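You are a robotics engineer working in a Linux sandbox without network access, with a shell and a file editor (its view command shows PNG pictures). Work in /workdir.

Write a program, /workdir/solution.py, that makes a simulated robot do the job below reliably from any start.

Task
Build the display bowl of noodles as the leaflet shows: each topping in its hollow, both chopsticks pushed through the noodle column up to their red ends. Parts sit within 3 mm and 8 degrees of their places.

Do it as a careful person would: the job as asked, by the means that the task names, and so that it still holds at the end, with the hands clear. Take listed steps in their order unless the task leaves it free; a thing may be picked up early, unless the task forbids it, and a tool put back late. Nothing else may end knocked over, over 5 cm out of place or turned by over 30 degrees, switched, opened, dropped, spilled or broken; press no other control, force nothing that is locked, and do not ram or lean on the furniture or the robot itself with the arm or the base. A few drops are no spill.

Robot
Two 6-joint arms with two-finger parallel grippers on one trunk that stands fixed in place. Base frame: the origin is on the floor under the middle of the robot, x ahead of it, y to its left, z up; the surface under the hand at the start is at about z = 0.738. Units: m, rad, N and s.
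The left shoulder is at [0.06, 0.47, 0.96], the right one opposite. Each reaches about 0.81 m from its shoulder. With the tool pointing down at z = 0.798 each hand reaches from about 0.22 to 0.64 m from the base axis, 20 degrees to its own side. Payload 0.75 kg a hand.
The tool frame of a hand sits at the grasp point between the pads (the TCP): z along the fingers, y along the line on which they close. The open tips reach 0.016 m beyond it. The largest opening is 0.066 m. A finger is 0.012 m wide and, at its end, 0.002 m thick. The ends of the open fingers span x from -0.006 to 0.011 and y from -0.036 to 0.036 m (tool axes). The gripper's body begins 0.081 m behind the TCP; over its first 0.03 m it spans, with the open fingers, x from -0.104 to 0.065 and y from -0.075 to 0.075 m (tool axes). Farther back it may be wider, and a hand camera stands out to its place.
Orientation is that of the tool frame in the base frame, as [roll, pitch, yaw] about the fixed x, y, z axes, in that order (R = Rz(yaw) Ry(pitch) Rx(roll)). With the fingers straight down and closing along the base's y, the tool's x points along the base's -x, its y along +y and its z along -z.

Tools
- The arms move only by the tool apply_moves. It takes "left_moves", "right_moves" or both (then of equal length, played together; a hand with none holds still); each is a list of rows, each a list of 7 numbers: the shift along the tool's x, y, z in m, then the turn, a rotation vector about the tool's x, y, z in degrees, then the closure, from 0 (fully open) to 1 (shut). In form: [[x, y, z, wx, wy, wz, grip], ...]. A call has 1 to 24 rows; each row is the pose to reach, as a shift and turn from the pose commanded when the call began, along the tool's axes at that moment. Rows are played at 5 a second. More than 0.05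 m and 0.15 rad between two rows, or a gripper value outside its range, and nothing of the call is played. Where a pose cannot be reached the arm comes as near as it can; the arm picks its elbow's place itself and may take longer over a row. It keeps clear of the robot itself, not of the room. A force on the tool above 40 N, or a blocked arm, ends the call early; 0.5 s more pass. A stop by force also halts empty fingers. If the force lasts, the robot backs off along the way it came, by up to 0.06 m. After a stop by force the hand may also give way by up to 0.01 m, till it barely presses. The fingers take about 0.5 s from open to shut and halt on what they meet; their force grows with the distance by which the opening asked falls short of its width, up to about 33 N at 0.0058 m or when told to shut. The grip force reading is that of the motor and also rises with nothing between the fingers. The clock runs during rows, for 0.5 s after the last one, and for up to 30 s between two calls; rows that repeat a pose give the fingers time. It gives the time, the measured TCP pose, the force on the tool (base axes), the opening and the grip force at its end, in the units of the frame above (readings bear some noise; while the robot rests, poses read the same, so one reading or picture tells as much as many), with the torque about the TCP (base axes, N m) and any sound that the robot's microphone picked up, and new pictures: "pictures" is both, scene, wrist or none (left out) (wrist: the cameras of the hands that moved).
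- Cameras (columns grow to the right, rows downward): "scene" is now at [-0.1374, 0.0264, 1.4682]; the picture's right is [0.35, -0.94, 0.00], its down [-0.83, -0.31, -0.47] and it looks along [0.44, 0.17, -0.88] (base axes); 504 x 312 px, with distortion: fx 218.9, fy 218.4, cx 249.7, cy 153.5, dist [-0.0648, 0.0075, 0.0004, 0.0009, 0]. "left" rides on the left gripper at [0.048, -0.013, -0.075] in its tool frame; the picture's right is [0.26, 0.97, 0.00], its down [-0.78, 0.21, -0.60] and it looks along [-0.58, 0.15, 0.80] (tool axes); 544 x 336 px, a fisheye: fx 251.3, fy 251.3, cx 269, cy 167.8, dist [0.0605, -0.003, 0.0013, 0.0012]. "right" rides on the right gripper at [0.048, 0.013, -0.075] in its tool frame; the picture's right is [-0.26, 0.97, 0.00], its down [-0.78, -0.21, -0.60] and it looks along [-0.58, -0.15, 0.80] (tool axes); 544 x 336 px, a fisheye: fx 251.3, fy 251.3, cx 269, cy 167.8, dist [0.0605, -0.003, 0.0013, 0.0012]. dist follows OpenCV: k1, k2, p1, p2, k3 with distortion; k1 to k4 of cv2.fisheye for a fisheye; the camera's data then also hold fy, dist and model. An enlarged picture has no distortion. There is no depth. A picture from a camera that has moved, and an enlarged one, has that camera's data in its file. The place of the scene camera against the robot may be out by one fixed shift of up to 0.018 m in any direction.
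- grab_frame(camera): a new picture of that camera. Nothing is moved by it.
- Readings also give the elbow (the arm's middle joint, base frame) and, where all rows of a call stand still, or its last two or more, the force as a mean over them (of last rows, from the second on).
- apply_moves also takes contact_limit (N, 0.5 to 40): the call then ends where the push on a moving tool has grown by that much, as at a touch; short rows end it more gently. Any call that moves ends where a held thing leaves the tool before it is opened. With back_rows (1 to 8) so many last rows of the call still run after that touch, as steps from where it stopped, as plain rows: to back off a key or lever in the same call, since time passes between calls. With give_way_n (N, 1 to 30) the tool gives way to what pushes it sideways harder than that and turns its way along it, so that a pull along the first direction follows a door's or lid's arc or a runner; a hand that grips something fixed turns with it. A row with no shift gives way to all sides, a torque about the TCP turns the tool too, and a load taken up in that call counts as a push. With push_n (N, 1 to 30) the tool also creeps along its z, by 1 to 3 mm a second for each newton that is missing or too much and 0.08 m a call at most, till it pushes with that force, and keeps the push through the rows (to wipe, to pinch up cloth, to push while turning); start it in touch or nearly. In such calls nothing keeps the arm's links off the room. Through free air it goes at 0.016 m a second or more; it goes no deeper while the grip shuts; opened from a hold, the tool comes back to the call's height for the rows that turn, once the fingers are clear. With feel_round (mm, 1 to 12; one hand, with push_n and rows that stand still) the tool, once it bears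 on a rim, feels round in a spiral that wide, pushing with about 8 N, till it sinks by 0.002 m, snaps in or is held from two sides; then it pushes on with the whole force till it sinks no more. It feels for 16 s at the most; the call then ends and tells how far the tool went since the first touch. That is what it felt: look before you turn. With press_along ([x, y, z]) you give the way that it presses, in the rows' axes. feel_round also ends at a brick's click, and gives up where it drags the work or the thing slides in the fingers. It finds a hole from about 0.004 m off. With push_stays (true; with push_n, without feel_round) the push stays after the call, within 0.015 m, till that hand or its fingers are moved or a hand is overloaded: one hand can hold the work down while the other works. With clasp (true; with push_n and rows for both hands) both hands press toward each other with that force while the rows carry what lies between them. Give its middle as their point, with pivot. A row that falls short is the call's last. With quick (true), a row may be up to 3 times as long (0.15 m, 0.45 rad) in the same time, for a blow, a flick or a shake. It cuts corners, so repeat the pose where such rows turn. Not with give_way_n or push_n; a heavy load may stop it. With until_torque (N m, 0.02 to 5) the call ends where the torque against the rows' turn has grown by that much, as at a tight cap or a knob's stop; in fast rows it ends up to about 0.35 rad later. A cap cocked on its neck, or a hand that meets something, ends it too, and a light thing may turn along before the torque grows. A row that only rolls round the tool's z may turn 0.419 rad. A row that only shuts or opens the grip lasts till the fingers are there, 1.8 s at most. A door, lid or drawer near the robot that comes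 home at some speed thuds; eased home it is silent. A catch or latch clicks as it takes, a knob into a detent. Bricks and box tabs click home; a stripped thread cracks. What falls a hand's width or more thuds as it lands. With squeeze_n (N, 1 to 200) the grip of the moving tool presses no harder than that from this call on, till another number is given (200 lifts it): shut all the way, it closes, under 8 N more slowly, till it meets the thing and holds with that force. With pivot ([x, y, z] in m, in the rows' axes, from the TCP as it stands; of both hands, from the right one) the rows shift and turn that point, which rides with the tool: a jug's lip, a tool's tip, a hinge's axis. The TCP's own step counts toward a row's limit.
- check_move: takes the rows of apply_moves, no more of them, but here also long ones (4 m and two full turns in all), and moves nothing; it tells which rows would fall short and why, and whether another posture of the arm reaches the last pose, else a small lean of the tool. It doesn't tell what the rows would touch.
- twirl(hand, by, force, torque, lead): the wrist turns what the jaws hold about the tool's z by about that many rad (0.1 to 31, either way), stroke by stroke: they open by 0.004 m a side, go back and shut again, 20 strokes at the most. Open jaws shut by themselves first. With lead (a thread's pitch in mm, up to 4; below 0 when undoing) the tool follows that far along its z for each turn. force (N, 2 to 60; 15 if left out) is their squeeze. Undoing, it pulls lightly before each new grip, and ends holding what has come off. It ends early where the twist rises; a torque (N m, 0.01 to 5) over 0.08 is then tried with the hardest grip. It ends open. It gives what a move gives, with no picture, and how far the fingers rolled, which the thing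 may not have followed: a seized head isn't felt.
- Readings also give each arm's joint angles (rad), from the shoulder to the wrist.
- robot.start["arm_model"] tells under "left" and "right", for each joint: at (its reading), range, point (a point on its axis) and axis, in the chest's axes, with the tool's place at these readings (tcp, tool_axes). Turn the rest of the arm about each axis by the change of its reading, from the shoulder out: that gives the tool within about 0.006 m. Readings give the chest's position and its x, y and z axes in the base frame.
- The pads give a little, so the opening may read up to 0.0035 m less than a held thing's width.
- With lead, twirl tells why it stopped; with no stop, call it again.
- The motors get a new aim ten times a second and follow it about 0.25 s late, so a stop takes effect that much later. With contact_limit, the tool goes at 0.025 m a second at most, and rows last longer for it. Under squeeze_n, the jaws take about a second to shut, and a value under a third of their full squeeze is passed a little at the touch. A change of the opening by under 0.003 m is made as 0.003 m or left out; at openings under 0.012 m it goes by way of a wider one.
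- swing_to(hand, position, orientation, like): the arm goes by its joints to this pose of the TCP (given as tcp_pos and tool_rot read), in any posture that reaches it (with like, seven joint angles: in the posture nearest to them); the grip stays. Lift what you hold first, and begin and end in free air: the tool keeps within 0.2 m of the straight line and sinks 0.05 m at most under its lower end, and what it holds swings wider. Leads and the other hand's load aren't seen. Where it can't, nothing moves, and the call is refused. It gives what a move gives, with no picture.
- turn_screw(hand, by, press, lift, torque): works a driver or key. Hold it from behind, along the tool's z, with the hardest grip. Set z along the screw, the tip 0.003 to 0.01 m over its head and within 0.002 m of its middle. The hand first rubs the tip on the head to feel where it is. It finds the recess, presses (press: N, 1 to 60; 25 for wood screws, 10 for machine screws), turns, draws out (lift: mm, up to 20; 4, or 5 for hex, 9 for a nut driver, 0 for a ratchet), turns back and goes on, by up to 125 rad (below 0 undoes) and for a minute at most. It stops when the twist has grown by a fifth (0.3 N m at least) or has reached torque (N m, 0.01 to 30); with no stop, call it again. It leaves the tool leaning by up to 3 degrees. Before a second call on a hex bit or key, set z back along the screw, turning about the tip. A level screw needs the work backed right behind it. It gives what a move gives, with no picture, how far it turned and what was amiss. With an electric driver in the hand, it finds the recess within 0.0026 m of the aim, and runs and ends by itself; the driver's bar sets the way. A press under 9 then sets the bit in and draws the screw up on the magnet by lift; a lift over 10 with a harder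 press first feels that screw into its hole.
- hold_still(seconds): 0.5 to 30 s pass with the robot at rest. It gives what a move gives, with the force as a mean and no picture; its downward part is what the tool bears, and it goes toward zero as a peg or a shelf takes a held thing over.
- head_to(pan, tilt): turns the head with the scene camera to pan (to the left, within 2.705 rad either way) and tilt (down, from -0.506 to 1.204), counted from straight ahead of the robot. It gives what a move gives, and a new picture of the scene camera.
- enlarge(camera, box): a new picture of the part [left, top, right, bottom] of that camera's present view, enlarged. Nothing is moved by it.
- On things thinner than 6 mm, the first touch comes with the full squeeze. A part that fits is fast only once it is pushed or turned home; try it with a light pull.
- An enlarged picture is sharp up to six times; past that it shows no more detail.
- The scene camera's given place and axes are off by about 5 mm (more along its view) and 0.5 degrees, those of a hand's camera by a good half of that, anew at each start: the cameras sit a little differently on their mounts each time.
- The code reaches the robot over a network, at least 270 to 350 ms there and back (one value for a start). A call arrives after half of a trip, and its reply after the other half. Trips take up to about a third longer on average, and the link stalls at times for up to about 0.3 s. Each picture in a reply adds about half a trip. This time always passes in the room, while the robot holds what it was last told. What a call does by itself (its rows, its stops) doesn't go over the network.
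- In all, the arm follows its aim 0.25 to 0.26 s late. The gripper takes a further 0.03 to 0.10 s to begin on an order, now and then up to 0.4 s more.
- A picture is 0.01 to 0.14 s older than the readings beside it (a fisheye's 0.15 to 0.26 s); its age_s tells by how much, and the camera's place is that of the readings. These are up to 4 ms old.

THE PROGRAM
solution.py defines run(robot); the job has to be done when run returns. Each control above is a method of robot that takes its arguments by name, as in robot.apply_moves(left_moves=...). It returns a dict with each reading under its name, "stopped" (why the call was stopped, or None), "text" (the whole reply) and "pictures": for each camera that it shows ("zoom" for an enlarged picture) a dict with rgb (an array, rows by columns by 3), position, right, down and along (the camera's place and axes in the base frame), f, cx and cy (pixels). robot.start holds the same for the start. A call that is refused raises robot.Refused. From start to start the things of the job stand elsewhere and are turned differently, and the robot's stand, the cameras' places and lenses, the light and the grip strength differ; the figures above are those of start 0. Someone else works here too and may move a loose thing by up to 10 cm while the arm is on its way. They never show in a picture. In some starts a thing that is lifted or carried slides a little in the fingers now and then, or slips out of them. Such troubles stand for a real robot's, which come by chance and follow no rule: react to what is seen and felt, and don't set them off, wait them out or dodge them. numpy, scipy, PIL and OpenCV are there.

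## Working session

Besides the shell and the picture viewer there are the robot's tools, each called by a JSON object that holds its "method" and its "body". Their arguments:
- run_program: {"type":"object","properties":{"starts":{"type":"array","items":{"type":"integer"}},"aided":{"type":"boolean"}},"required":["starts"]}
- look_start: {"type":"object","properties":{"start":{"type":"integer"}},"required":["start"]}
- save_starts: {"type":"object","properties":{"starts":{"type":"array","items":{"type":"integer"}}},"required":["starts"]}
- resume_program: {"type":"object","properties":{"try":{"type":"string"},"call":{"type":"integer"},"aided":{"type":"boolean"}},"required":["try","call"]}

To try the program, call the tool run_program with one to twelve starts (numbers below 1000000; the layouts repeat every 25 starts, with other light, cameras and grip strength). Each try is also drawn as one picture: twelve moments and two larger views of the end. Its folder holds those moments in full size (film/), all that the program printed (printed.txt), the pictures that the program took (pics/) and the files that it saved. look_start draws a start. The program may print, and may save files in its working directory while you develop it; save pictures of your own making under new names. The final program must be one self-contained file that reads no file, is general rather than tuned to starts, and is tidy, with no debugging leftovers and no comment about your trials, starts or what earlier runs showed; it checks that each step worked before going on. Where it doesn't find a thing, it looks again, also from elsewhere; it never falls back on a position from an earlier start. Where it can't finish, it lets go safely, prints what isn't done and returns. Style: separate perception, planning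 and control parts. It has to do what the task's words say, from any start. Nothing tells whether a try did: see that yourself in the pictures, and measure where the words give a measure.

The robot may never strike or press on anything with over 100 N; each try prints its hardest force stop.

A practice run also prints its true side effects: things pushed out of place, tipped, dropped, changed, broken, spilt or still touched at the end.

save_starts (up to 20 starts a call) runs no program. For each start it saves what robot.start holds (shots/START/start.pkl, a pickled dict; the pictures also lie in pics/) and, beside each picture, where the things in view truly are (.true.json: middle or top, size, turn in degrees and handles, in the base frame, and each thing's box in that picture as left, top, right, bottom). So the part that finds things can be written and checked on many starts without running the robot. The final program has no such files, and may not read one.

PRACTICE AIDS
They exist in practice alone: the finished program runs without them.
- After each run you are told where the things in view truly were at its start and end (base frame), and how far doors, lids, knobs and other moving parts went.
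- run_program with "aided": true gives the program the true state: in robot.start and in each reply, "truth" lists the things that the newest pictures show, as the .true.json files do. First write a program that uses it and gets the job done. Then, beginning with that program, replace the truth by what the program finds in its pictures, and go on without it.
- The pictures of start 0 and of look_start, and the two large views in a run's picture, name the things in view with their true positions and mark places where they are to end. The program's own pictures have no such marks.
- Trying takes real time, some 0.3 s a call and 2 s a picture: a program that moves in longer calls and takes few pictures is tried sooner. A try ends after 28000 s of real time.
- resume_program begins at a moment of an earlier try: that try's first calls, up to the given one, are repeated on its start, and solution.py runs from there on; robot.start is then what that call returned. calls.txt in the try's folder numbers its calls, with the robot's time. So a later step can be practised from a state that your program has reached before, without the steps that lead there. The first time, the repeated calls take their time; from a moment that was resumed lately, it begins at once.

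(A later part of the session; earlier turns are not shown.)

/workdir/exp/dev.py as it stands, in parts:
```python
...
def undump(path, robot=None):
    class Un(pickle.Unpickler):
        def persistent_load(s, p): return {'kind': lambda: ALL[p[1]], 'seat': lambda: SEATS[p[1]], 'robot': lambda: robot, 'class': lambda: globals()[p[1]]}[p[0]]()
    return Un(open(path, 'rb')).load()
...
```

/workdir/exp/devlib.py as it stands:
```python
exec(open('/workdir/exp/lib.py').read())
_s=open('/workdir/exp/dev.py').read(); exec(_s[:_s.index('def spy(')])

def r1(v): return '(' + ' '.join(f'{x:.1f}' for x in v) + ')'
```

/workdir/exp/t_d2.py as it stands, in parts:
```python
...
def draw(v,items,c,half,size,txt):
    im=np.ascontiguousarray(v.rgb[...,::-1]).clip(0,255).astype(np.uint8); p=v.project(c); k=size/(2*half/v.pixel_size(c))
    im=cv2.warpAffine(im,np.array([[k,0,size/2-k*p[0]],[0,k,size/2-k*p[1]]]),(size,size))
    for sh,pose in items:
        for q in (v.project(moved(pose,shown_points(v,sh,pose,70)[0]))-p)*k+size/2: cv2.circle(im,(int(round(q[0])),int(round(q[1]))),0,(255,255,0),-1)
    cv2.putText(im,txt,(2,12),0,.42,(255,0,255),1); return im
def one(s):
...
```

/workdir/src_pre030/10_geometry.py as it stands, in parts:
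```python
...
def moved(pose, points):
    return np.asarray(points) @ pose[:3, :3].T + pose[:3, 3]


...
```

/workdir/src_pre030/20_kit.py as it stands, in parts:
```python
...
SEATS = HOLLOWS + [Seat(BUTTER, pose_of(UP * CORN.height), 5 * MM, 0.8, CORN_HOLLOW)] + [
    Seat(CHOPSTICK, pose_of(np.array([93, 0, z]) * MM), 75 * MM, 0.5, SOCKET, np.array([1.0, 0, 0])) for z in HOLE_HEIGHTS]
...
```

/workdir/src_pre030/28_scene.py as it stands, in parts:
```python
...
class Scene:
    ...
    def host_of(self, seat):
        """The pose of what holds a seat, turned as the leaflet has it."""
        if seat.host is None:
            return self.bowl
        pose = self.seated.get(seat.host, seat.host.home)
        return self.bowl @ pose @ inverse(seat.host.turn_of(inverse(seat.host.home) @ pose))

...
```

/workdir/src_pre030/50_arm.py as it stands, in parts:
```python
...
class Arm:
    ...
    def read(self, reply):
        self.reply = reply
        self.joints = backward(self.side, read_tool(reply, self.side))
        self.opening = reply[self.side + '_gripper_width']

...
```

{"method": "run_program", "body": {"starts": [37,39,40,41,42,43,44,50,55,56,60,61]}}

```text
start 37: the program ran to its end; ended at 1192 s after 563 calls; force stops 0; side effects: none; picture: runs/030_start37/film.png
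truly, at the start (base frame, m): red display bowl middle [0.529, -0.019, 0.781], turned -3.0 degrees; plastic pork slice middle [0.5, 0.508, 0.746], turned 133.0 degrees; plastic pork slice middle [0.266, 0.268, 0.746], turned -34.0 degrees; plastic pork slice middle [0.603, 0.401, 0.746], turned -79.0 degrees; plastic egg half middle [0.321, -0.004, 0.747], turned -135.0 degrees; plastic egg half middle [0.404, 0.223, 0.747], turned -116.0 degrees; plastic fish cake middle [0.305, 0.144, 0.746], turned 144.0 degrees; plastic fish cake middle [0.4, 0.397, 0.746], turned -32.0 degrees; plastic mushroom middle [0.618, 0.259, 0.749], turned -156.0 degrees; plastic sweetcorn heap middle [0.399, -0.433, 0.746], turned -59.0 degrees; plastic butter cube middle [0.411, -0.353, 0.746], turned 15.0 degrees; plastic spring onion heap middle [0.4, -0.286, 0.746], turned -174.0 degrees; plastic bamboo shoot middle [0.348, -0.177, 0.747], turned -36.0 degrees; plastic bamboo shoot middle [0.334, -0.107, 0.747], turned -43.0 degrees; plastic seaweed sheet middle [0.498, 0.227, 0.776], turned -112.0 degrees; plastic seaweed sheet middle [0.528, 0.301, 0.776], turned -112.0 degrees
truly, at the end (base frame, m): red display bowl middle [0.366, 0.03, 0.781], turned -80.0 degrees; plastic pork slice middle [0.299, 0.085, 0.812], turned 113.0 degrees; plastic pork slice middle [0.279, 0.023, 0.812], turned -25.0 degrees; plastic pork slice middle [0.357, 0.116, 0.812], turned -110.0 degrees; plastic egg half middle [0.349, -0.055, 0.813], turned 79.0 degrees; plastic egg half middle [0.305, -0.031, 0.813], turned 45.0 degrees; plastic fish cake middle [0.333, 0.051, 0.812], turned 151.0 degrees; plastic fish cake middle [0.34, 0.005, 0.812], turned -73.0 degrees; plastic mushroom middle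 [0.414, 0.104, 0.815], turned -7.0 degrees; plastic sweetcorn heap middle [0.407, -0.049, 0.812], turned -63.0 degrees; plastic butter cube middle [0.407, -0.048, 0.823], turned 27.0 degrees; plastic spring onion heap middle [0.436, -0.011, 0.812], turned -120.0 degrees; plastic bamboo shoot middle [0.419, 0.062, 0.813], turned -170.0 degrees; plastic bamboo shoot middle [0.425, 0.032, 0.813], turned 10.0 degrees; plastic seaweed sheet middle [0.456, 0.073, 0.824], turned 116.0 degrees; plastic seaweed sheet middle [0.464, 0.019, 0.824], turned -96.0 degrees
Looking again: the egg half is not where it was.; Done: all parts sit in their places.;  calls 563 t 1192.2 real 2206

start 39: the program ran to its end; ended at 969 s after 732 calls; force stops 0; side effects: none; picture: runs/030_start39/film.png
truly, at the start (base frame, m): red display bowl middle [0.423, 0.007, 0.786], turned -87.0 degrees; plastic pork slice middle [0.423, 0.257, 0.752], turned 147.0 degrees; plastic pork slice middle [0.528, 0.497, 0.752], turned 24.0 degrees; plastic pork slice middle [0.437, 0.391, 0.752], turned -11.0 degrees; plastic egg half middle [0.687, 0.212, 0.753], turned -13.0 degrees; plastic egg half middle [0.675, 0.422, 0.753], turned -155.0 degrees; plastic fish cake middle [0.449, 0.483, 0.752], turned 152.0 degrees; plastic fish cake middle [0.614, 0.122, 0.752], turned 19.0 degrees; plastic mushroom middle [0.501, 0.342, 0.754], turned -33.0 degrees; plastic sweetcorn heap middle [0.372, -0.271, 0.752], turned 23.0 degrees; plastic butter cube middle [0.405, -0.417, 0.752], turned 164.0 degrees; plastic spring onion heap middle [0.614, -0.255, 0.752], turned -51.0 degrees; plastic bamboo shoot middle [0.274, -0.37, 0.752], turned 114.0 degrees; plastic bamboo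 shoot middle [0.498, -0.476, 0.752], turned -37.0 degrees; plastic seaweed sheet middle [0.604, 0.244, 0.782], turned -93.0 degrees; plastic seaweed sheet middle [0.608, 0.324, 0.782], turned -93.0 degrees
truly, at the end (base frame, m): red display bowl middle [0.326, -0.101, 0.786], turned -72.0 degrees; plastic pork slice middle [0.423, 0.257, 0.752], turned 147.0 degrees; plastic pork slice middle [0.528, 0.497, 0.752], turned 24.0 degrees; plastic pork slice middle [0.437, 0.391, 0.752], turned -11.0 degrees; plastic egg half middle [0.687, 0.212, 0.753], turned -13.0 degrees; plastic egg half middle [0.724, 0.346, 0.753], turned -162.0 degrees; plastic fish cake middle [0.304, -0.13, 0.818], turned 88.0 degrees; plastic fish cake middle [0.292, -0.085, 0.818], turned 175.0 degrees; plastic mushroom middle [0.501, 0.342, 0.754], turned -33.0 degrees; plastic sweetcorn heap middle [0.526, -0.463, 0.752], turned 0.0 degrees; plastic butter cube middle [0.405, -0.417, 0.752], turned 164.0 degrees; plastic spring onion heap middle [0.614, -0.255, 0.752], turned -51.0 degrees; plastic bamboo shoot middle [0.384, -0.091, 0.818], turned 18.0 degrees; plastic bamboo shoot middle [0.374, -0.063, 0.818], turned -162.0 degrees; plastic seaweed sheet middle [0.604, 0.244, 0.782], turned -93.0 degrees; plastic seaweed sheet middle [0.608, 0.324, 0.782], turned -93.0 degrees
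Looking again: the egg half cannot be taken as it lies.; Looking again: the egg half cannot be taken as it lies.; Looking again: the egg half cannot be taken as it lies.; Looking again: the egg half cannot be taken as it lies.; Stopped: the parts do not stay in their places.; Not done: egg half, egg half, pork slice, pork slice, pork slice, sweetcorn, spring onion, mushroom, seaweed s;  calls 732 t 968.4 real 1746

start 40: the program ran to its end; ended at 1328 s after 633 calls; force stops 0; side effects: none; picture: runs/030_start40/film.png
truly, at the start (base frame, m): red display bowl middle [0.444, -0.116, 0.786], turned -85.0 degrees; plastic pork slice middle [0.338, 0.37, 0.751], turned -178.0 degrees; plastic pork slice middle [0.277, 0.09, 0.751], turned 125.0 degrees; plastic pork slice middle [0.348, 0.181, 0.751], turned -12.0 degrees; plastic egg half middle [0.41, 0.097, 0.752], turned 128.0 degrees; plastic egg half middle [0.623, 0.337, 0.752], turned -94.0 degrees; plastic fish cake middle [0.652, 0.098, 0.751], turned -63.0 degrees; plastic fish cake middle [0.353, 0.293, 0.751], turned -107.0 degrees; plastic mushroom middle [0.294, 0.255, 0.754], turned 158.0 degrees; plastic sweetcorn heap middle [0.653, -0.278, 0.751], turned 91.0 degrees; plastic butter cube middle [0.461, -0.357, 0.751], turned 49.0 degrees; plastic spring onion heap middle [0.332, -0.349, 0.751], turned 146.0 degrees; plastic bamboo shoot middle [0.495, -0.288, 0.752], turned -142.0 degrees; plastic bamboo shoot middle [0.431, -0.526, 0.752], turned 176.0 degrees; plastic seaweed sheet middle [0.532, 0.184, 0.781], turned -69.0 degrees; plastic seaweed sheet middle [0.504, 0.259, 0.781], turned -69.0 degrees
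truly, at the end (base frame, m): red display bowl middle [0.337, 0.039, 0.786], turned -76.0 degrees; plastic pork slice middle [0.266, 0.089, 0.817], turned 94.0 degrees; plastic pork slice middle [0.251, 0.026, 0.817], turned 142.0 degrees; plastic pork slice middle [0.322, 0.125, 0.817], turned -83.0 degrees; plastic egg half middle [0.327, -0.046, 0.818], turned 83.0 degrees; plastic egg half middle [0.281, -0.026, 0.818], turned 50.0 degrees; plastic fish cake middle [0.304, 0.057, 0.817], turned 157.0 degrees; plastic fish cake middle [0.313, 0.012, 0.817], turned -159.0 degrees; plastic mushroom middle [0.38, 0.117, 0.82], turned 132.0 degrees; plastic sweetcorn heap middle [0.384, -0.036, 0.817], turned -149.0 degrees; plastic butter cube middle [0.384, -0.035, 0.828], turned -58.0 degrees; plastic spring onion heap middle [0.41, 0.004, 0.817], turned 155.0 degrees; plastic bamboo shoot middle [0.388, 0.076, 0.818], turned 14.0 degrees; plastic seaweed sheet middle [0.437, 0.036, 0.829], turned -92.0 degrees; plastic seaweed sheet middle [0.424, 0.09, 0.829], turned 120.0 degrees; plastic noodle column middle [0.344, 0.042, 0.861], turned -76.0 degrees
Looking again: the fingers met something at the fish cake.; Looking again: the fingers met something at the sweetcorn.; Done: all parts sit in their places.;  calls 633 t 1328.0 real 2528

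start 41: the program ran to its end; ended at 2114 s after 1009 calls; force stops 0; side effects: none; picture: runs/030_start41/film.png
truly, at the start (base frame, m): red display bowl middle [0.496, -0.043, 0.787], turned -93.0 degrees; plastic pork slice middle [0.502, 0.392, 0.753], turned 31.0 degrees; plastic pork slice middle [0.27, 0.231, 0.753], turned 169.0 degrees; plastic pork slice middle [0.368, 0.258, 0.753], turned -4.0 degrees; plastic egg half middle [0.291, 0.075, 0.754], turned -142.0 degrees; plastic egg half middle [0.363, 0.163, 0.754], turned -142.0 degrees; plastic fish cake middle [0.613, 0.201, 0.753], turned -60.0 degrees; plastic fish cake middle [0.445, 0.227, 0.753], turned 114.0 degrees; plastic mushroom middle [0.265, 0.33, 0.755], turned 169.0 degrees; plastic sweetcorn heap middle [0.358, -0.46, 0.753], turned 168.0 degrees; plastic butter cube middle [0.314, -0.39, 0.753], turned -101.0 degrees; plastic spring onion heap middle [0.297, -0.317, 0.753], turned -36.0 degrees; plastic bamboo shoot middle [0.382, -0.279, 0.753], turned 107.0 degrees; plastic bamboo shoot middle [0.604, -0.304, 0.753], turned -65.0 degrees; plastic seaweed sheet middle [0.531, 0.212, 0.783], turned -83.0 degrees; plastic seaweed sheet middle [0.521, 0.291, 0.783], turned -83.0 degrees
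truly, at the end (base frame, m): red display bowl middle [0.342, 0.033, 0.787], turned -82.0 degrees; plastic pork slice middle [0.278, 0.091, 0.819], turned -24.0 degrees; plastic pork slice middle [0.336, 0.119, 0.819], turned -157.0 degrees; plastic pork slice middle [0.255, 0.029, 0.819], turned -48.0 degrees; plastic egg half middle [0.324, -0.051, 0.82], turned 77.0 degrees; plastic egg half middle [0.28, -0.026, 0.82], turned 43.0 degrees; plastic fish cake middle [0.311, 0.054, 0.819], turned 127.0 degrees; plastic fish cake middle [0.316, 0.008, 0.819], turned 82.0 degrees; plastic mushroom middle [0.394, 0.105, 0.821], turned 126.0 degrees; plastic sweetcorn heap middle [0.381, -0.047, 0.819], turned -156.0 degrees; plastic butter cube middle [0.381, -0.047, 0.83], turned 114.0 degrees; plastic spring onion heap middle [0.411, -0.01, 0.819], turned 58.0 degrees; plastic bamboo shoot middle [0.401, 0.034, 0.819], turned -172.0 degrees; plastic bamboo shoot middle [0.397, 0.063, 0.819], turned 9.0 degrees; plastic seaweed sheet middle [0.443, 0.019, 0.831], turned 82.0 degrees; plastic seaweed sheet middle [0.432, 0.073, 0.831], turned -66.0 degrees
Looking again: the egg half is not where it was.; Looking again: the chopstick does not go in.; Looking again: the chopstick does not go in.; Looking again: the chopstick does not go in.; Done: all parts sit in their places.;  calls 1009 t 2113.6 real 4973

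start 42: the program ran to its end; ended at 1382 s after 662 calls; force stops 0; side effects: none; picture: runs/030_start42/film.png
truly, at the start (base frame, m): red display bowl middle [0.442, 0.088, 0.782], turned -90.0 degrees; plastic pork slice middle [0.325, 0.387, 0.747], turned 66.0 degrees; plastic pork slice middle [0.483, 0.469, 0.747], turned 115.0 degrees; plastic pork slice middle [0.263, 0.477, 0.747], turned -5.0 degrees; plastic egg half middle [0.411, 0.349, 0.748], turned -14.0 degrees; plastic egg half middle [0.667, 0.33, 0.748], turned 52.0 degrees; plastic fish cake middle [0.402, 0.412, 0.747], turned 129.0 degrees; plastic fish cake middle [0.33, 0.526, 0.747], turned 133.0 degrees; plastic mushroom middle [0.57, 0.512, 0.75], turned 150.0 degrees; plastic sweetcorn heap middle [0.369, -0.292, 0.747], turned -7.0 degrees; plastic butter cube middle [0.578, -0.08, 0.747], turned 113.0 degrees; plastic spring onion heap middle [0.356, -0.118, 0.747], turned 179.0 degrees; plastic bamboo shoot middle [0.449, -0.093, 0.748], turned 129.0 degrees; plastic bamboo shoot middle [0.252, 0.076, 0.748], turned -32.0 degrees; plastic seaweed sheet middle [0.529, 0.309, 0.777], turned -86.0 degrees; plastic seaweed sheet middle [0.523, 0.388, 0.777], turned -86.0 degrees
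truly, at the end (base frame, m): red display bowl middle [0.348, 0.056, 0.782], turned -79.0 degrees; plastic pork slice middle [0.338, 0.142, 0.813], turned -23.0 degrees; plastic pork slice middle [0.262, 0.048, 0.813], turned 46.0 degrees; plastic pork slice middle [0.281, 0.111, 0.813], turned -68.0 degrees; plastic egg half middle [0.333, -0.029, 0.814], turned 80.0 degrees; plastic egg half middle [0.289, -0.005, 0.814], turned 47.0 degrees; plastic fish cake middle [0.323, 0.031, 0.813], turned 85.0 degrees; plastic fish cake middle [0.316, 0.076, 0.813], turned -28.0 degrees; plastic mushroom middle [0.395, 0.131, 0.816], turned 106.0 degrees; plastic sweetcorn heap middle [0.39, -0.022, 0.813], turned -152.0 degrees; plastic butter cube middle [0.39, -0.021, 0.824], turned -152.0 degrees; plastic spring onion heap middle [0.419, 0.016, 0.813], turned 61.0 degrees; plastic bamboo shoot middle [0.406, 0.059, 0.814], turned 11.0 degrees; plastic bamboo shoot middle [0.401, 0.088, 0.814], turned -169.0 degrees; plastic seaweed sheet middle [0.448, 0.047, 0.825], turned 85.0 degrees; plastic seaweed sheet middle [0.437, 0.102, 0.825], turned -63.0 degrees
Looking again: the fingers did not get the pork slice.; Looking again: the butter cube cannot be taken as it lies.; Looking again: the butter cube cannot be taken as it lies.; Done: all parts sit in their places.;  calls 662 t 1381.8 real 2558

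start 43: the program ran to its end; ended at 1238 s after 602 calls; force stops 0; side effects: none; picture: runs/030_start43/film.png
truly, at the start (base frame, m): red display bowl middle [0.502, -0.007, 0.786], turned -93.0 degrees; plastic pork slice middle [0.416, 0.364, 0.752], turned -99.0 degrees; plastic pork slice middle [0.332, 0.238, 0.752], turned 164.0 degrees; plastic pork slice middle [0.414, 0.447, 0.752], turned -29.0 degrees; plastic egg half middle [0.31, -0.1, 0.753], turned -159.0 degrees; plastic egg half middle [0.684, 0.279, 0.753], turned -109.0 degrees; plastic fish cake middle [0.304, 0.106, 0.752], turned 31.0 degrees; plastic fish cake middle [0.31, 0.008, 0.752], turned 169.0 degrees; plastic mushroom middle [0.6, 0.377, 0.754], turned -114.0 degrees; plastic sweetcorn heap middle [0.382, -0.324, 0.752], turned -123.0 degrees; plastic butter cube middle [0.451, -0.198, 0.752], turned 162.0 degrees; plastic spring onion heap middle [0.297, -0.422, 0.752], turned 28.0 degrees; plastic bamboo shoot middle [0.638, -0.311, 0.752], turned -4.0 degrees; plastic bamboo shoot middle [0.313, -0.334, 0.752], turned 125.0 degrees; plastic seaweed sheet middle [0.577, 0.195, 0.782], turned -74.0 degrees; plastic seaweed sheet middle [0.555, 0.272, 0.782], turned -74.0 degrees
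truly, at the end (base frame, m): red display bowl middle [0.358, 0.008, 0.786], turned -85.0 degrees; plastic pork slice middle [0.271, 0.01, 0.818], turned -141.0 degrees; plastic pork slice middle [0.297, 0.07, 0.818], turned 177.0 degrees; plastic pork slice middle [0.357, 0.095, 0.818], turned -71.0 degrees; plastic egg half middle [0.334, -0.074, 0.819], turned 74.0 degrees; plastic egg half middle [0.291, -0.047, 0.819], turned 39.0 degrees; plastic fish cake middle [0.328, 0.031, 0.818], turned 12.0 degrees; plastic fish cake middle [0.33, -0.014, 0.818], turned 146.0 degrees; plastic mushroom middle [0.413, 0.078, 0.82], turned -170.0 degrees; plastic sweetcorn heap middle [0.391, -0.074, 0.818], turned -69.0 degrees; plastic butter cube middle [0.392, -0.073, 0.829], turned -159.0 degrees; plastic spring onion heap middle [0.424, -0.038, 0.818], turned 144.0 degrees; plastic bamboo shoot middle [0.414, 0.036, 0.818], turned 5.0 degrees; plastic bamboo shoot middle [0.417, 0.006, 0.818], turned 4.0 degrees; plastic seaweed sheet middle [0.456, -0.012, 0.83], turned -101.0 degrees; plastic seaweed sheet middle [0.451, 0.043, 0.83], turned 111.0 degrees
Done: all parts sit in their places.;  calls 602 t 1238.1 real 2402

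start 44: the program ran to its end; ended at 1257 s after 616 calls; force stops 0; side effects: none; picture: runs/030_start44/film.png
truly, at the start (base frame, m): red display bowl middle [0.415, 0.16, 0.78], turned -86.0 degrees; plastic pork slice middle [0.225, 0.516, 0.745], turned -86.0 degrees; plastic pork slice middle [0.236, 0.38, 0.745], turned 88.0 degrees; plastic pork slice middle [0.243, 0.653, 0.745], turned 23.0 degrees; plastic egg half middle [0.32, 0.482, 0.746], turned -44.0 degrees; plastic egg half middle [0.4, 0.631, 0.746], turned -3.0 degrees; plastic fish cake middle [0.216, 0.222, 0.745], turned -43.0 degrees; plastic fish cake middle [0.583, 0.262, 0.745], turned 6.0 degrees; plastic mushroom middle [0.392, 0.555, 0.748], turned 71.0 degrees; plastic sweetcorn heap middle [0.222, 0.148, 0.745], turned 149.0 degrees; plastic spring onion heap middle [0.319, -0.169, 0.745], turned 149.0 degrees; plastic bamboo shoot middle [0.247, -0.065, 0.746], turned -12.0 degrees; plastic bamboo shoot middle [0.334, -0.047, 0.746], turned -19.0 degrees; plastic seaweed sheet middle [0.477, 0.403, 0.775], turned -97.0 degrees; plastic seaweed sheet middle [0.486, 0.483, 0.775], turned -97.0 degrees; plastic noodle column middle [0.43, -0.319, 0.803], turned -149.0 degrees
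truly, at the end (base frame, m): red display bowl middle [0.33, 0.094, 0.78], turned -87.0 degrees; plastic pork slice middle [0.331, 0.18, 0.811], turned -156.0 degrees; plastic pork slice middle [0.243, 0.097, 0.811], turned 38.0 degrees; plastic pork slice middle [0.27, 0.157, 0.811], turned -52.0 degrees; plastic egg half middle [0.304, 0.012, 0.812], turned 72.0 degrees; plastic egg half middle [0.263, 0.04, 0.812], turned 38.0 degrees; plastic fish cake middle [0.301, 0.072, 0.811], turned -102.0 degrees; plastic fish cake middle [0.3, 0.118, 0.811], turned -36.0 degrees; plastic mushroom middle [0.387, 0.162, 0.814], turned 9.0 degrees; plastic sweetcorn heap middle [0.361, 0.009, 0.811], turned 110.0 degrees; plastic butter cube middle [0.361, 0.009, 0.822], turned -70.0 degrees; plastic spring onion heap middle [0.395, 0.046, 0.811], turned 143.0 degrees; plastic bamboo shoot middle [0.387, 0.119, 0.812], turned -177.0 degrees; plastic bamboo shoot middle [0.387, 0.089, 0.812], turned 3.0 degrees; plastic seaweed sheet middle [0.428, 0.072, 0.823], turned -103.0 degrees; plastic seaweed sheet middle [0.425, 0.126, 0.823], turned -70.0 degrees
Done: all parts sit in their places.;  calls 616 t 1257.3 real 2337

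start 50: the program ran to its end; ended at 1245 s after 567 calls; force stops 0; side effects: none; picture: runs/030_start50/film.png
truly, at the start (base frame, m): red display bowl middle [0.474, 0.082, 0.78], turned 80.0 degrees; plastic pork slice middle [0.301, 0.304, 0.746], turned -176.0 degrees; plastic pork slice middle [0.43, 0.375, 0.746], turned -58.0 degrees; plastic pork slice middle [0.285, 0.459, 0.746], turned -4.0 degrees; plastic egg half middle [0.451, 0.288, 0.747], turned 123.0 degrees; plastic egg half middle [0.454, 0.548, 0.747], turned 28.0 degrees; plastic fish cake middle [0.351, 0.423, 0.746], turned -89.0 degrees; plastic fish cake middle [0.386, 0.586, 0.746], turned -51.0 degrees; plastic mushroom middle [0.619, 0.395, 0.748], turned 133.0 degrees; plastic sweetcorn heap middle [0.241, -0.057, 0.746], turned 156.0 degrees; plastic butter cube middle [0.213, -0.284, 0.746], turned 86.0 degrees; plastic spring onion heap middle [0.303, -0.173, 0.746], turned 148.0 degrees; plastic bamboo shoot middle [0.252, 0.111, 0.746], turned -42.0 degrees; plastic bamboo shoot middle [0.388, -0.167, 0.746], turned -106.0 degrees; plastic seaweed sheet middle [0.524, 0.312, 0.776], turned -90.0 degrees; plastic seaweed sheet middle [0.524, 0.392, 0.776], turned -90.0 degrees
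truly, at the end (base frame, m): red display bowl middle [0.362, 0.036, 0.78], turned -79.0 degrees; plastic pork slice middle [0.295, 0.09, 0.812], turned 112.0 degrees; plastic pork slice middle [0.276, 0.029, 0.812], turned -91.0 degrees; plastic pork slice middle [0.352, 0.122, 0.812], turned -44.0 degrees; plastic egg half middle [0.302, -0.026, 0.813], turned 46.0 degrees; plastic egg half middle [0.347, -0.049, 0.813], turned 80.0 degrees; plastic fish cake middle [0.337, 0.01, 0.812], turned -141.0 degrees; plastic fish cake middle [0.33, 0.056, 0.812], turned -141.0 degrees; plastic mushroom middle [0.41, 0.111, 0.814], turned 129.0 degrees; plastic sweetcorn heap middle [0.404, -0.042, 0.812], turned -153.0 degrees; plastic butter cube middle [0.404, -0.042, 0.823], turned -62.0 degrees; plastic spring onion heap middle [0.433, -0.004, 0.812], turned 151.0 degrees; plastic bamboo shoot middle [0.416, 0.068, 0.812], turned 11.0 degrees; plastic bamboo shoot middle [0.421, 0.039, 0.812], turned -169.0 degrees; plastic seaweed sheet middle [0.463, 0.027, 0.824], turned -95.0 degrees; plastic seaweed sheet middle [0.453, 0.081, 0.824], turned -63.0 degrees
Done: all parts sit in their places.;  calls 567 t 1245.1 real 2382

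start 55: the program ran to its end; ended at 1278 s after 611 calls; force stops 0; side effects: none; picture: runs/030_start55/film.png
truly, at the start (base frame, m): red display bowl middle [0.469, -0.035, 0.778], turned -98.0 degrees; plastic pork slice middle [0.27, 0.151, 0.744], turned 79.0 degrees; plastic pork slice middle [0.414, 0.45, 0.744], turned 25.0 degrees; plastic pork slice middle [0.368, 0.259, 0.744], turned 129.0 degrees; plastic egg half middle [0.257, 0.084, 0.745], turned -171.0 degrees; plastic egg half middle [0.578, 0.338, 0.745], turned -80.0 degrees; plastic fish cake middle [0.621, 0.133, 0.744], turned -101.0 degrees; plastic fish cake middle [0.639, 0.257, 0.744], turned -87.0 degrees; plastic mushroom middle [0.374, 0.178, 0.746], turned 162.0 degrees; plastic sweetcorn heap middle [0.364, -0.374, 0.744], turned -163.0 degrees; plastic butter cube middle [0.281, -0.401, 0.744], turned 58.0 degrees; plastic spring onion heap middle [0.29, -0.215, 0.744], turned -110.0 degrees; plastic bamboo shoot middle [0.223, -0.214, 0.744], turned 135.0 degrees; plastic bamboo shoot middle [0.235, -0.327, 0.744], turned -43.0 degrees; plastic seaweed sheet middle [0.464, 0.191, 0.774], turned -110.0 degrees; plastic seaweed sheet middle [0.492, 0.266, 0.774], turned -110.0 degrees
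truly, at the end (base frame, m): red display bowl middle [0.334, 0.009, 0.778], turned -84.0 degrees; plastic pork slice middle [0.248, 0.008, 0.81], turned 63.0 degrees; plastic pork slice middle [0.33, 0.096, 0.81], turned 22.0 degrees; plastic pork slice middle [0.271, 0.068, 0.81], turned 108.0 degrees; plastic egg half middle [0.27, -0.049, 0.811], turned 41.0 degrees; plastic egg half middle [0.313, -0.075, 0.811], turned 75.0 degrees; plastic fish cake middle [0.303, 0.031, 0.81], turned 149.0 degrees; plastic fish cake middle [0.307, -0.014, 0.81], turned -123.0 degrees; plastic mushroom middle [0.387, 0.08, 0.812], turned 148.0 degrees; plastic sweetcorn heap middle [0.37, -0.073, 0.81], turned -156.0 degrees; plastic butter cube middle [0.371, -0.072, 0.821], turned 24.0 degrees; plastic spring onion heap middle [0.401, -0.036, 0.81], turned -124.0 degrees; plastic bamboo shoot middle [0.39, 0.038, 0.81], turned 6.0 degrees; plastic bamboo shoot middle [0.393, 0.008, 0.81], turned -174.0 degrees; plastic seaweed sheet middle [0.431, -0.008, 0.822], turned 80.0 degrees; plastic seaweed sheet middle [0.426, 0.048, 0.822], turned -67.0 degrees
Looking again: the fingers did not get the rim.; Done: all parts sit in their places.;  calls 611 t 1277.6 real 2430

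start 56: the program ran to its end; ended at 1151 s after 539 calls; force stops 0; side effects: none; picture: runs/030_start56/film.png
truly, at the start (base frame, m): red display bowl middle [0.49, -0.018, 0.775], turned 1.0 degrees; plastic pork slice middle [0.414, 0.193, 0.741], turned 19.0 degrees; plastic pork slice middle [0.524, 0.405, 0.741], turned -78.0 degrees; plastic pork slice middle [0.399, 0.413, 0.741], turned 132.0 degrees; plastic egg half middle [0.603, 0.172, 0.742], turned -68.0 degrees; plastic egg half middle [0.383, 0.297, 0.742], turned -63.0 degrees; plastic fish cake middle [0.681, 0.201, 0.741], turned -145.0 degrees; plastic fish cake middle [0.452, 0.316, 0.741], turned 78.0 degrees; plastic mushroom middle [0.47, 0.517, 0.743], turned 45.0 degrees; plastic sweetcorn heap middle [0.304, -0.368, 0.741], turned 92.0 degrees; plastic butter cube middle [0.32, -0.224, 0.741], turned -88.0 degrees; plastic spring onion heap middle [0.439, -0.196, 0.741], turned -23.0 degrees; plastic bamboo shoot middle [0.31, 0.071, 0.741], turned -92.0 degrees; plastic bamboo shoot middle [0.389, -0.257, 0.741], turned 86.0 degrees; plastic seaweed sheet middle [0.641, 0.291, 0.771], turned -71.0 degrees; plastic seaweed sheet middle [0.615, 0.367, 0.771], turned -71.0 degrees
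truly, at the end (base frame, m): red display bowl middle [0.371, 0.013, 0.775], turned -80.0 degrees; plastic pork slice middle [0.363, 0.1, 0.807], turned 0.0 degrees; plastic pork slice middle [0.305, 0.07, 0.807], turned -114.0 degrees; plastic pork slice middle [0.284, 0.007, 0.807], turned 44.0 degrees; plastic egg half middle [0.31, -0.048, 0.808], turned 45.0 degrees; plastic egg half middle [0.355, -0.071, 0.808], turned 78.0 degrees; plastic fish cake middle [0.345, -0.012, 0.807], turned -119.0 degrees; plastic fish cake middle [0.339, 0.034, 0.807], turned 39.0 degrees; plastic mushroom middle [0.419, 0.087, 0.809], turned -7.0 degrees; plastic sweetcorn heap middle [0.411, -0.065, 0.807], turned 116.0 degrees; plastic butter cube middle [0.411, -0.065, 0.818], turned -64.0 degrees; plastic spring onion heap middle [0.441, -0.027, 0.807], turned -120.0 degrees; plastic bamboo shoot middle [0.425, 0.045, 0.807], turned 10.0 degrees; plastic bamboo shoot middle [0.429, 0.016, 0.807], turned 9.0 degrees; plastic seaweed sheet middle [0.469, 0.002, 0.819], turned -96.0 degrees; plastic seaweed sheet middle [0.461, 0.057, 0.819], turned -64.0 degrees
Done: all parts sit in their places.;  calls 539 t 1150.3 real 2224

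start 60: the program ran to its end; ended at 1336 s after 630 calls; force stops 0; side effects: none; picture: runs/030_start60/film.png
truly, at the start (base frame, m): red display bowl middle [0.506, 0.027, 0.774], turned -3.0 degrees; plastic pork slice middle [0.478, 0.409, 0.739], turned -113.0 degrees; plastic pork slice middle [0.318, 0.076, 0.739], turned -163.0 degrees; plastic pork slice middle [0.47, 0.526, 0.739], turned 42.0 degrees; plastic egg half middle [0.458, 0.233, 0.74], turned 96.0 degrees; plastic egg half middle [0.559, 0.407, 0.74], turned -137.0 degrees; plastic fish cake middle [0.684, 0.208, 0.739], turned 50.0 degrees; plastic fish cake middle [0.399, 0.349, 0.739], turned -90.0 degrees; plastic mushroom middle [0.541, 0.293, 0.742], turned -66.0 degrees; plastic sweetcorn heap middle [0.352, -0.151, 0.739], turned -37.0 degrees; plastic butter cube middle [0.303, 0.006, 0.739], turned -147.0 degrees; plastic spring onion heap middle [0.403, -0.398, 0.739], turned 44.0 degrees; plastic bamboo shoot middle [0.357, -0.268, 0.74], turned -57.0 degrees; plastic bamboo shoot middle [0.653, -0.334, 0.74], turned -127.0 degrees; plastic seaweed sheet middle [0.628, 0.308, 0.769], turned -103.0 degrees; plastic seaweed sheet middle [0.645, 0.386, 0.769], turned -103.0 degrees
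truly, at the end (base frame, m): red display bowl middle [0.373, 0.031, 0.774], turned -77.0 degrees; plastic pork slice middle [0.303, 0.083, 0.805], turned -155.0 degrees; plastic pork slice middle [0.286, 0.021, 0.805], turned -128.0 degrees; plastic pork slice middle [0.359, 0.117, 0.805], turned 26.0 degrees; plastic egg half middle [0.361, -0.055, 0.806], turned 82.0 degrees; plastic egg half middle [0.316, -0.034, 0.806], turned 48.0 degrees; plastic fish cake middle [0.339, 0.049, 0.805], turned -70.0 degrees; plastic fish cake middle [0.348, 0.004, 0.805], turned -116.0 degrees; plastic mushroom middle [0.417, 0.107, 0.808], turned -86.0 degrees; plastic sweetcorn heap middle [0.418, -0.045, 0.805], turned -60.0 degrees; plastic butter cube middle [0.418, -0.045, 0.816], turned 120.0 degrees; plastic spring onion heap middle [0.445, -0.006, 0.805], turned -117.0 degrees; plastic bamboo shoot middle [0.425, 0.066, 0.806], turned -167.0 degrees; plastic seaweed sheet middle [0.459, 0.079, 0.817], turned 119.0 degrees; plastic seaweed sheet middle [0.473, 0.025, 0.817], turned 88.0 degrees; plastic noodle column middle [0.381, 0.033, 0.849], turned -77.0 degrees
Looking again: stopped in row 4 (left hand): the held thing left the tool; the commanded pose is now the measu; Done: all parts sit in their places.;  calls 630 t 1335.9 real 2451

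start 61: the program ran to its end; ended at 1187 s after 554 calls; force stops 0; side effects: none; picture: runs/030_start61/film.png
truly, at the start (base frame, m): red display bowl middle [0.398, 0.034, 0.781], turned 91.0 degrees; plastic pork slice middle [0.625, 0.403, 0.747], turned -12.0 degrees; plastic pork slice middle [0.281, 0.359, 0.747], turned -18.0 degrees; plastic pork slice middle [0.538, 0.408, 0.747], turned -119.0 degrees; plastic egg half middle [0.332, 0.57, 0.748], turned 173.0 degrees; plastic egg half middle [0.591, 0.073, 0.748], turned 115.0 degrees; plastic fish cake middle [0.452, 0.354, 0.747], turned -81.0 degrees; plastic fish cake middle [0.251, 0.429, 0.747], turned -52.0 degrees; plastic mushroom middle [0.644, 0.271, 0.749], turned 87.0 degrees; plastic sweetcorn heap middle [0.352, -0.406, 0.746], turned -168.0 degrees; plastic butter cube middle [0.494, -0.411, 0.746], turned 23.0 degrees; plastic spring onion heap middle [0.294, -0.418, 0.746], turned 9.0 degrees; plastic bamboo shoot middle [0.327, -0.289, 0.747], turned -76.0 degrees; plastic bamboo shoot middle [0.461, -0.367, 0.747], turned 96.0 degrees; plastic seaweed sheet middle [0.521, 0.238, 0.776], turned -88.0 degrees; plastic seaweed sheet middle [0.519, 0.318, 0.776], turned -88.0 degrees
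truly, at the end (base frame, m): red display bowl middle [0.335, 0.009, 0.781], turned -85.0 degrees; plastic pork slice middle [0.249, 0.011, 0.812], turned 85.0 degrees; plastic pork slice middle [0.275, 0.07, 0.813], turned -51.0 degrees; plastic pork slice middle [0.334, 0.096, 0.813], turned -159.0 degrees; plastic egg half middle [0.27, -0.046, 0.813], turned 40.0 degrees; plastic egg half middle [0.311, -0.074, 0.813], turned 74.0 degrees; plastic fish cake middle [0.308, -0.014, 0.813], turned -101.0 degrees; plastic fish cake middle [0.305, 0.032, 0.813], turned -79.0 degrees; plastic mushroom middle [0.391, 0.078, 0.815], turned 123.0 degrees; plastic sweetcorn heap middle [0.369, -0.073, 0.812], turned -158.0 degrees; plastic butter cube middle [0.369, -0.072, 0.823], turned 22.0 degrees; plastic spring onion heap middle [0.401, -0.038, 0.813], turned 145.0 degrees; plastic bamboo shoot middle [0.394, 0.006, 0.813], turned -175.0 degrees; plastic bamboo shoot middle [0.392, 0.036, 0.813], turned -176.0 degrees; plastic seaweed sheet middle [0.433, -0.011, 0.824], turned 80.0 degrees; plastic seaweed sheet middle [0.43, 0.045, 0.825], turned 111.0 degrees
Done: all parts sit in their places.;  calls 554 t 1187.2 real 2547
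```

```bash
cd /workdir; cat exp/tr.sh; grep -E "MOVE|Looking|DRAG|EXAM|INSPECT|missing|standing egg" runs/030_start39/trace.txt | cut -c1-130 | head -40
```

```text
#!/bin/sh
# tr.sh run from to [pattern to drop]
awk -v a=$2 -v b=$3 '{ if (match($0,/^\[[0-9]+\]/)) n=substr($0,2,RLENGTH-2)+0; if (n>=a && n<=b) print }' /workdir/runs/$1/trace.txt | grep -v "${4:-ZZZ}" | sed 's/   */ /g' | cut -c1-${5:-125}
[17]   missing [] 1084 [341, 298]
[49] DRAG left [361.96  27.03] -87.3
[63] MOVE bamboo shoot right (499.9 -493.3) [2] t=141.2 [341, 289]
[82] MOVE fish cake left (456.0 469.7) [1] t=179.4 [341, 289]
[104] MOVE fish cake left (619.8 106.6) [0] t=224.4 [341, 289]
[127] MOVE bamboo shoot right (277.3 -385.3) [3] t=273.5 [341, 289]
[157] MOVE egg half left (682.5 406.8) [4] t=330.2 [341, 290]
[163]   standing egg half 0.01 (10.3 -8.9 0.3 0.0 0.1 -8.2)
Looking again: the egg half is not where it was.
[176]   missing [] 1078 [341, 274]
[176] EXAMINE egg half (730.9 330.3 761.2) [341, 274]
Looking again: the egg half cannot be taken as it lies.
[198]   missing [] 1081 [354, 275]
Looking again: the egg half cannot be taken as it lies.
[209]   missing [] 1080 [354, 275]
Looking again: the egg half cannot be taken as it lies.
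[220]   missing [] 1079 [354, 275]
Looking again: the egg half cannot be taken as it lies.
[231]   missing [] 1080 [354, 275]
[231] DRAG right [354.3  -12.12] -78.2
Looking again: the egg half cannot be taken as it lies.
[254]   missing [] 1057 [354, 291]
[254] MOVE noodle column right (315.1 -206.9) [] t=483.5 [354, 291]
[270] MOVE sweetcorn right (376.3 -286.4) [] t=517.6 [354, 291]
[285] DRAG right [349.39 -99.04] -79.4
Looking again: the egg half cannot be taken as it lies.
[309]   missing [] 1094 [354, 291]
[309] DRAG right [ 342.15 -152.16] -80.1
Looking again: the egg half cannot be taken as it lies.
[331]   missing [] 1052 [354, 291]
Looking again: the egg half cannot be taken as it lies.
[342]   missing [] 1051 [354, 291]
Looking again: the egg half cannot be taken as it lies.
[353]   missing [] 1061 [354, 291]
Looking again: the egg half cannot be taken as it lies.
[364]   missing [] 1059 [354, 291]
[364] DRAG left [ 333.79 -115.4 ] -71.3
Looking again: the egg half cannot be taken as it lies.
[390]   missing [] 1084 [354, 291]
Looking again: the egg half cannot be taken as it lies.
```

```bash
cd /workdir && grep -E "MOVE chop|Looking|HOLE|picked chop|threaded" runs/030_start41/trace.txt | cut -c1-125 | head -60; tail -qn1 runs/030_*/trace.txt | grep -o "cpu.*" | tr '\n' ' '
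```

```text
Looking again: the egg half is not where it was.
[504] MOVE chopstick right (530.1 -322.5) [16] t=1030.7 [338, 255]
[511]   picked chopstick w 6.7 cost 3.8 pitch -30 bank 0 16
[515]   HOLE depth -7.6 off (5.6 -0.7) angles (-0.4 -0.6 -0.8) lag (0.8 3.4 2.1 0.5 -0.0 -0.4)
[520]   HOLE depth 0.1 off (0.6 -0.8) angles (-0.3 3.3 -0.3) lag (-0.7 0.6 0.6 0.1 0.1 -0.1)
[525]   HOLE depth 0.6 off (-0.5 -0.7) angles (0.5 2.8 -0.0) lag (-0.3 0.3 0.3 0.4 0.1 0.2)
[532]   HOLE depth 0.6 off (-0.4 -0.1) angles (0.1 2.3 0.4) lag (0.7 0.5 0.3 0.2 -0.0 0.3)
[539]   HOLE depth 4.8 off (1.1 -1.5) angles (-0.7 0.1 -0.4) lag (-0.3 -0.6 -0.7 -0.3 0.0 -0.1)
[542]   HOLE depth 18.5 off (-0.1 -2.3) angles (-0.8 -1.9 0.3) lag (1.7 -1.4 -2.3 -0.3 -0.1 0.0)
[545]   HOLE depth 33.2 off (0.4 -2.8) angles (-0.8 -2.5 0.0) lag (2.0 -0.1 -3.3 -0.3 -0.2 -0.3)
[548]   HOLE depth 48.1 off (0.3 -2.2) angles (-0.5 -2.8 0.1) lag (1.7 -0.3 -3.1 -0.3 -0.2 -0.2)
[551]   HOLE depth 61.4 off (0.4 -1.8) angles (-0.7 -2.0 -0.4) lag (2.7 -0.5 -2.5 -0.3 -0.0 -0.2)
[554]   HOLE depth 76.0 off (0.3 -1.6) angles (-0.6 -1.5 -0.1) lag (2.3 -0.6 -2.4 -0.4 -0.2 -0.1)
[559]   threaded 0.80 (-0.3 -0.4 -1.0 0.1 1.6 -0.2)
[559] MOVE chopstick right (480.9 -332.5) [17] t=1167.0 [338, 255]
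[567]   picked chopstick w 6.7 cost 3.7 pitch -30 bank 0 17
[571]   HOLE depth -10.1 off (1.9 -3.3) angles (-1.2 -1.3 -1.0) lag (1.4 0.6 -0.6 0.1 -0.1 -0.2)
[575]   HOLE depth -0.1 off (2.9 -2.2) angles (-1.2 2.3 0.0) lag (0.7 1.1 -0.7 -0.1 0.1 0.1)
[579]   HOLE depth -0.2 off (2.5 -1.2) angles (-0.4 2.3 -0.1) lag (0.4 0.4 -0.4 0.2 -0.1 -0.1)
[583]   HOLE depth -0.2 off (0.1 1.0) angles (-0.8 2.4 -0.1) lag (-0.1 -0.1 1.0 0.1 -0.1 -0.1)
[589]   HOLE depth 0.6 off (2.1 -3.2) angles (-0.3 2.7 -0.2) lag (-1.0 0.2 1.1 0.1 0.3 -0.1)
[595]   HOLE depth 0.3 off (0.1 -1.9) angles (0.6 2.2 -0.5) lag (0.1 0.5 0.1 -0.1 0.1 -0.4)
[602]   HOLE depth 0.4 off (-0.8 0.0) angles (-0.5 2.2 -0.0) lag (-0.1 0.6 -0.0 -0.3 0.1 -0.0)
[610]   HOLE depth 0.5 off (2.0 -3.5) angles (-1.0 2.6 0.1) lag (-0.4 -0.5 -0.8 -0.1 -0.2 0.1)
[616]   HOLE depth 0.3 off (1.2 -0.9) angles (-0.1 2.1 -0.2) lag (0.3 0.1 0.7 0.2 -0.2 -0.0)
[621]   HOLE depth 0.2 off (0.6 -0.2) angles (-0.8 2.0 -0.0) lag (-0.2 0.2 0.3 0.1 -0.2 0.1)
[625]   HOLE depth 0.1 off (2.1 -2.1) angles (0.2 2.4 -0.2) lag (0.1 0.7 0.3 -0.0 0.1 -0.1)
Looking again: the chopstick does not go in.
[672]   threaded 0.84 (-0.1 -1.2 -0.7 0.0 1.6 -1.6)
[672] MOVE chopstick right (479.9 -330.3) [17] t=1409.7 [338, 237]
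[679]   picked chopstick w 6.7 cost 3.8 pitch -30 bank 0 17
[683]   HOLE depth -9.7 off (2.5 -1.9) angles (-0.7 -1.1 -0.1) lag (0.3 0.3 0.9 0.1 -0.1 -0.0)
[688]   HOLE depth -0.1 off (0.4 -1.0) angles (-1.2 3.0 0.2) lag (-0.5 -0.6 0.3 -0.0 0.0 0.1)
[696]   HOLE depth 0.6 off (1.0 -2.2) angles (-1.0 1.6 -0.3) lag (0.4 -0.6 -0.4 -0.2 -0.1 0.1)
[704]   HOLE depth 0.6 off (0.7 -1.3) angles (-0.8 1.5 -0.6) lag (1.3 -0.1 -1.5 -0.3 -0.2 -0.4)
[712]   HOLE depth 0.8 off (1.2 -1.7) angles (-0.1 2.2 0.1) lag (-1.0 0.3 1.6 0.2 -0.2 0.1)
[717]   HOLE depth 0.7 off (1.0 -1.1) angles (-0.7 1.8 -0.2) lag (-0.1 -0.5 0.1 -0.3 -0.0 -0.1)
[722]   HOLE depth 0.6 off (0.6 -0.7) angles (-0.8 1.6 -0.3) lag (-0.3 -0.3 -0.7 0.1 -0.2 -0.1)
[727]   HOLE depth 0.7 off (1.8 -2.2) angles (-0.7 2.5 -0.2) lag (-0.7 0.0 0.3 -0.0 0.3 -0.2)
[735]   HOLE depth 0.7 off (0.2 -0.9) angles (-0.1 1.5 0.0) lag (0.5 0.3 0.3 0.1 0.1 0.2)
[740]   HOLE depth 0.8 off (1.5 -1.7) angles (-1.6 2.5 -0.1) lag (-0.6 0.5 -0.7 -0.1 0.0 -0.0)
[748]   HOLE depth 0.6 off (0.7 -0.5) angles (1.2 2.2 -0.0) lag (0.8 1.3 0.1 -0.0 -0.1 -0.3)
Looking again: the chopstick does not go in.
[788]   threaded 0.82 (-0.2 -0.3 -0.9 0.1 1.6 -0.2)
[788] MOVE chopstick right (480.8 -331.6) [17] t=1634.6 [338, 238]
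[796]   picked chopstick w 6.7 cost 3.7 pitch -30 bank 0 17
[800]   HOLE depth -7.8 off (3.7 -3.5) angles (-1.1 -1.3 -0.9) lag (1.1 1.8 -0.6 0.1 -0.2 -0.1)
[807]   HOLE depth 0.5 off (0.3 -2.8) angles (0.2 2.6 -0.3) lag (-0.9 -0.6 -0.5 0.4 -0.3 0.0)
[814]   HOLE depth 0.4 off (0.9 -2.4) angles (-0.8 1.6 -0.6) lag (-0.1 -0.1 -0.4 -0.1 0.0 -0.1)
[821]   HOLE depth 0.5 off (-1.1 0.7) angles (-0.1 1.9 -0.1) lag (-0.0 -0.1 0.2 -0.2 -0.0 -0.0)
[828]   HOLE depth 0.5 off (1.5 -2.3) angles (-0.7 2.3 0.0) lag (0.2 -0.0 0.3 -0.0 0.1 0.0)
[837]   HOLE depth 0.4 off (1.6 -2.0) angles (-0.1 2.0 -0.3) lag (-0.6 0.4 0.4 0.1 0.2 0.1)
[843]   HOLE depth 0.5 off (0.8 -0.9) angles (-1.3 2.5 -0.4) lag (-0.2 0.0 0.1 -0.2 0.3 -0.2)
[849]   HOLE depth 0.4 off (1.9 -2.2) angles (0.0 1.8 0.2) lag (0.3 0.3 0.0 0.1 -0.2 0.2)
[857]   HOLE depth 0.4 off (1.3 -1.6) angles (-0.6 1.9 -0.0) lag (0.2 -0.1 -0.4 0.2 -0.1 0.4)
[863]   HOLE depth 0.4 off (0.3 -0.2) angles (-0.7 1.5 0.1) lag (0.2 -0.6 -0.1 0.1 -0.1 0.4)
[871]   HOLE depth 0.4 off (1.8 -2.9) angles (-0.4 2.2 -0.1) lag (-0.4 0.5 0.4 0.0 0.0 -0.2)
Looking again: the chopstick does not go in.
[909]   threaded 0.76 (-0.1 -0.5 -0.3 0.1 1.5 0.1)
[909] MOVE chopstick right (483.8 -336.6) [17] t=1866.5 [338, 238]
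cpu 221 rss [371, 292] cpu 223 rss [354, 292] cpu 221 rss [451, 306] cpu 522 rss [338, 239] cpu 246 rss [425, 309] cpu 210 rss [290, 227] cpu 216 rss [450, 224] cpu 210 rss [430, 214] cpu 207 rss [430, 333] cpu 193 rss [340, 204] cpu 238 rss [360, 284] cpu 241 rss [433, 250] 
```

```bash
cd /workdir && exp/tr.sh 030_start41 909 960 "bowl" 135 | head -24; cat > /tmp/c.py <<'E'
exec(open('/workdir/exp/t_d2.py').read().split('def one(')[0])
ims=[]
for f in sys.argv[2:]:
    view,scene,part=undump(sorted(glob.glob(f'runs/{sys.argv[1]}/d{int(f):04d}_column.pkl'))[0])
    col=scene.host_of(SEATS[17]); ims.append(draw(view,[],(col@SEATS[17].mouth)[:3,3]*0+moved(col,[.018,0,.112]),.022,250,f))
cv2.imwrite('/tmp/m.png',np.vstack([np.hstack(ims[k:k+4]) for k in range(0,len(ims),4)]))
E
python3 /tmp/c.py 030_start41 571 575 583 602 621 807 821 863
```

```text
[909] column (352.9 27.0) (0.1 -0.6 0.1 0.1 -0.1 0.4) [7.1, 2.9, 3.6]
[909] threaded 0.76 (-0.1 -0.5 -0.3 0.1 1.5 0.1)
[909] MOVE chopstick right (483.8 -336.6) [17] t=1866.5 [338, 238]
[912] standing chopstick 0.87 (1.4 0.8 -0.9 0.3 -0.1 -0.4)
[915] picked chopstick w 6.7 cost 3.8 pitch -30 bank 0 17
[919] column (353.7 27.1) (0.2 0.4 0.1 0.8 -0.2 0.4) [-7.1, -5.9, 0.6]
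[919] held 0.75 (0.5 0.5 -1.2 -0.7 -1.3 -0.5) sd (0.3 0.1 0.3 0.5 0.3 0.3)
[919] HOLE depth -10.1 off (2.3 -4.0) angles (-1.3 -1.3 -0.4) lag (1.4 0.0 -1.4 0.1 -0.1 -0.1)
[924] column (353.6 27.1) (0.7 -0.1 0.9 0.6 -2.4 -0.1) [-6.8, -5.7, -0.1]
[924] held 0.72 (0.2 0.2 -0.2 -0.3 -0.0 -0.2) sd (0.3 0.1 0.3 0.5 0.3 0.3)
[924] HOLE depth -0.1 off (0.9 -1.4) angles (-1.1 2.5 0.4) lag (-0.3 -0.2 -0.4 -0.0 -0.0 0.3)
[930] column (353.6 27.1) (0.2 0.4 0.9 -0.2 -2.6 0.1) [-1.2, -0.9, 3.0]
[930] held 0.74 (-0.1 -0.0 -0.1 -0.2 -0.2 -0.0) sd (0.3 0.1 0.3 0.5 0.3 0.3)
[930] HOLE depth 0.3 off (-0.5 -0.8) angles (0.1 2.5 -0.2) lag (-0.7 0.3 0.3 0.1 0.0 -0.1)
[937] column (353.6 27.1) (0.8 -0.1 0.9 0.7 -2.7 0.1) [10.2, 7.8, -3.3]
[937] held 0.73 (-0.0 0.0 -0.2 -0.1 -0.3 0.0) sd (0.3 0.1 0.3 0.5 0.3 0.3)
[937] HOLE depth 0.2 off (0.2 -1.8) angles (-0.5 2.2 -0.4) lag (-0.1 -0.5 -0.7 0.1 -0.0 0.1)
[942] column (353.6 27.1) (0.8 -0.1 1.0 -0.3 -2.9 0.1) [-6.4, -5.7, 0.8]
[942] held 0.74 (0.0 -0.0 -0.2 -0.1 -0.3 0.0) sd (0.3 0.1 0.3 0.5 0.3 0.3)
[942] HOLE depth 0.2 off (0.6 -2.0) angles (0.4 2.8 -0.1) lag (-0.8 0.2 0.7 0.2 0.2 -0.1)
[951] column (353.6 27.1) (0.8 -0.2 0.9 -0.0 -2.5 0.0) [-8.1, -5.9, -1.8]
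[951] held 0.75 (0.0 0.0 -0.2 0.0 -0.3 -0.0) sd (0.3 0.1 0.3 0.5 0.3 0.3)
[951] HOLE depth 1.0 off (0.1 0.1) angles (0.0 2.3 0.2) lag (-0.4 0.2 0.6 0.0 -0.1 0.2)
[959] column (353.6 27.1) (0.7 -0.2 0.2 0.9 -0.2 0.1) [-1.4, -1.5, -2.1]
```

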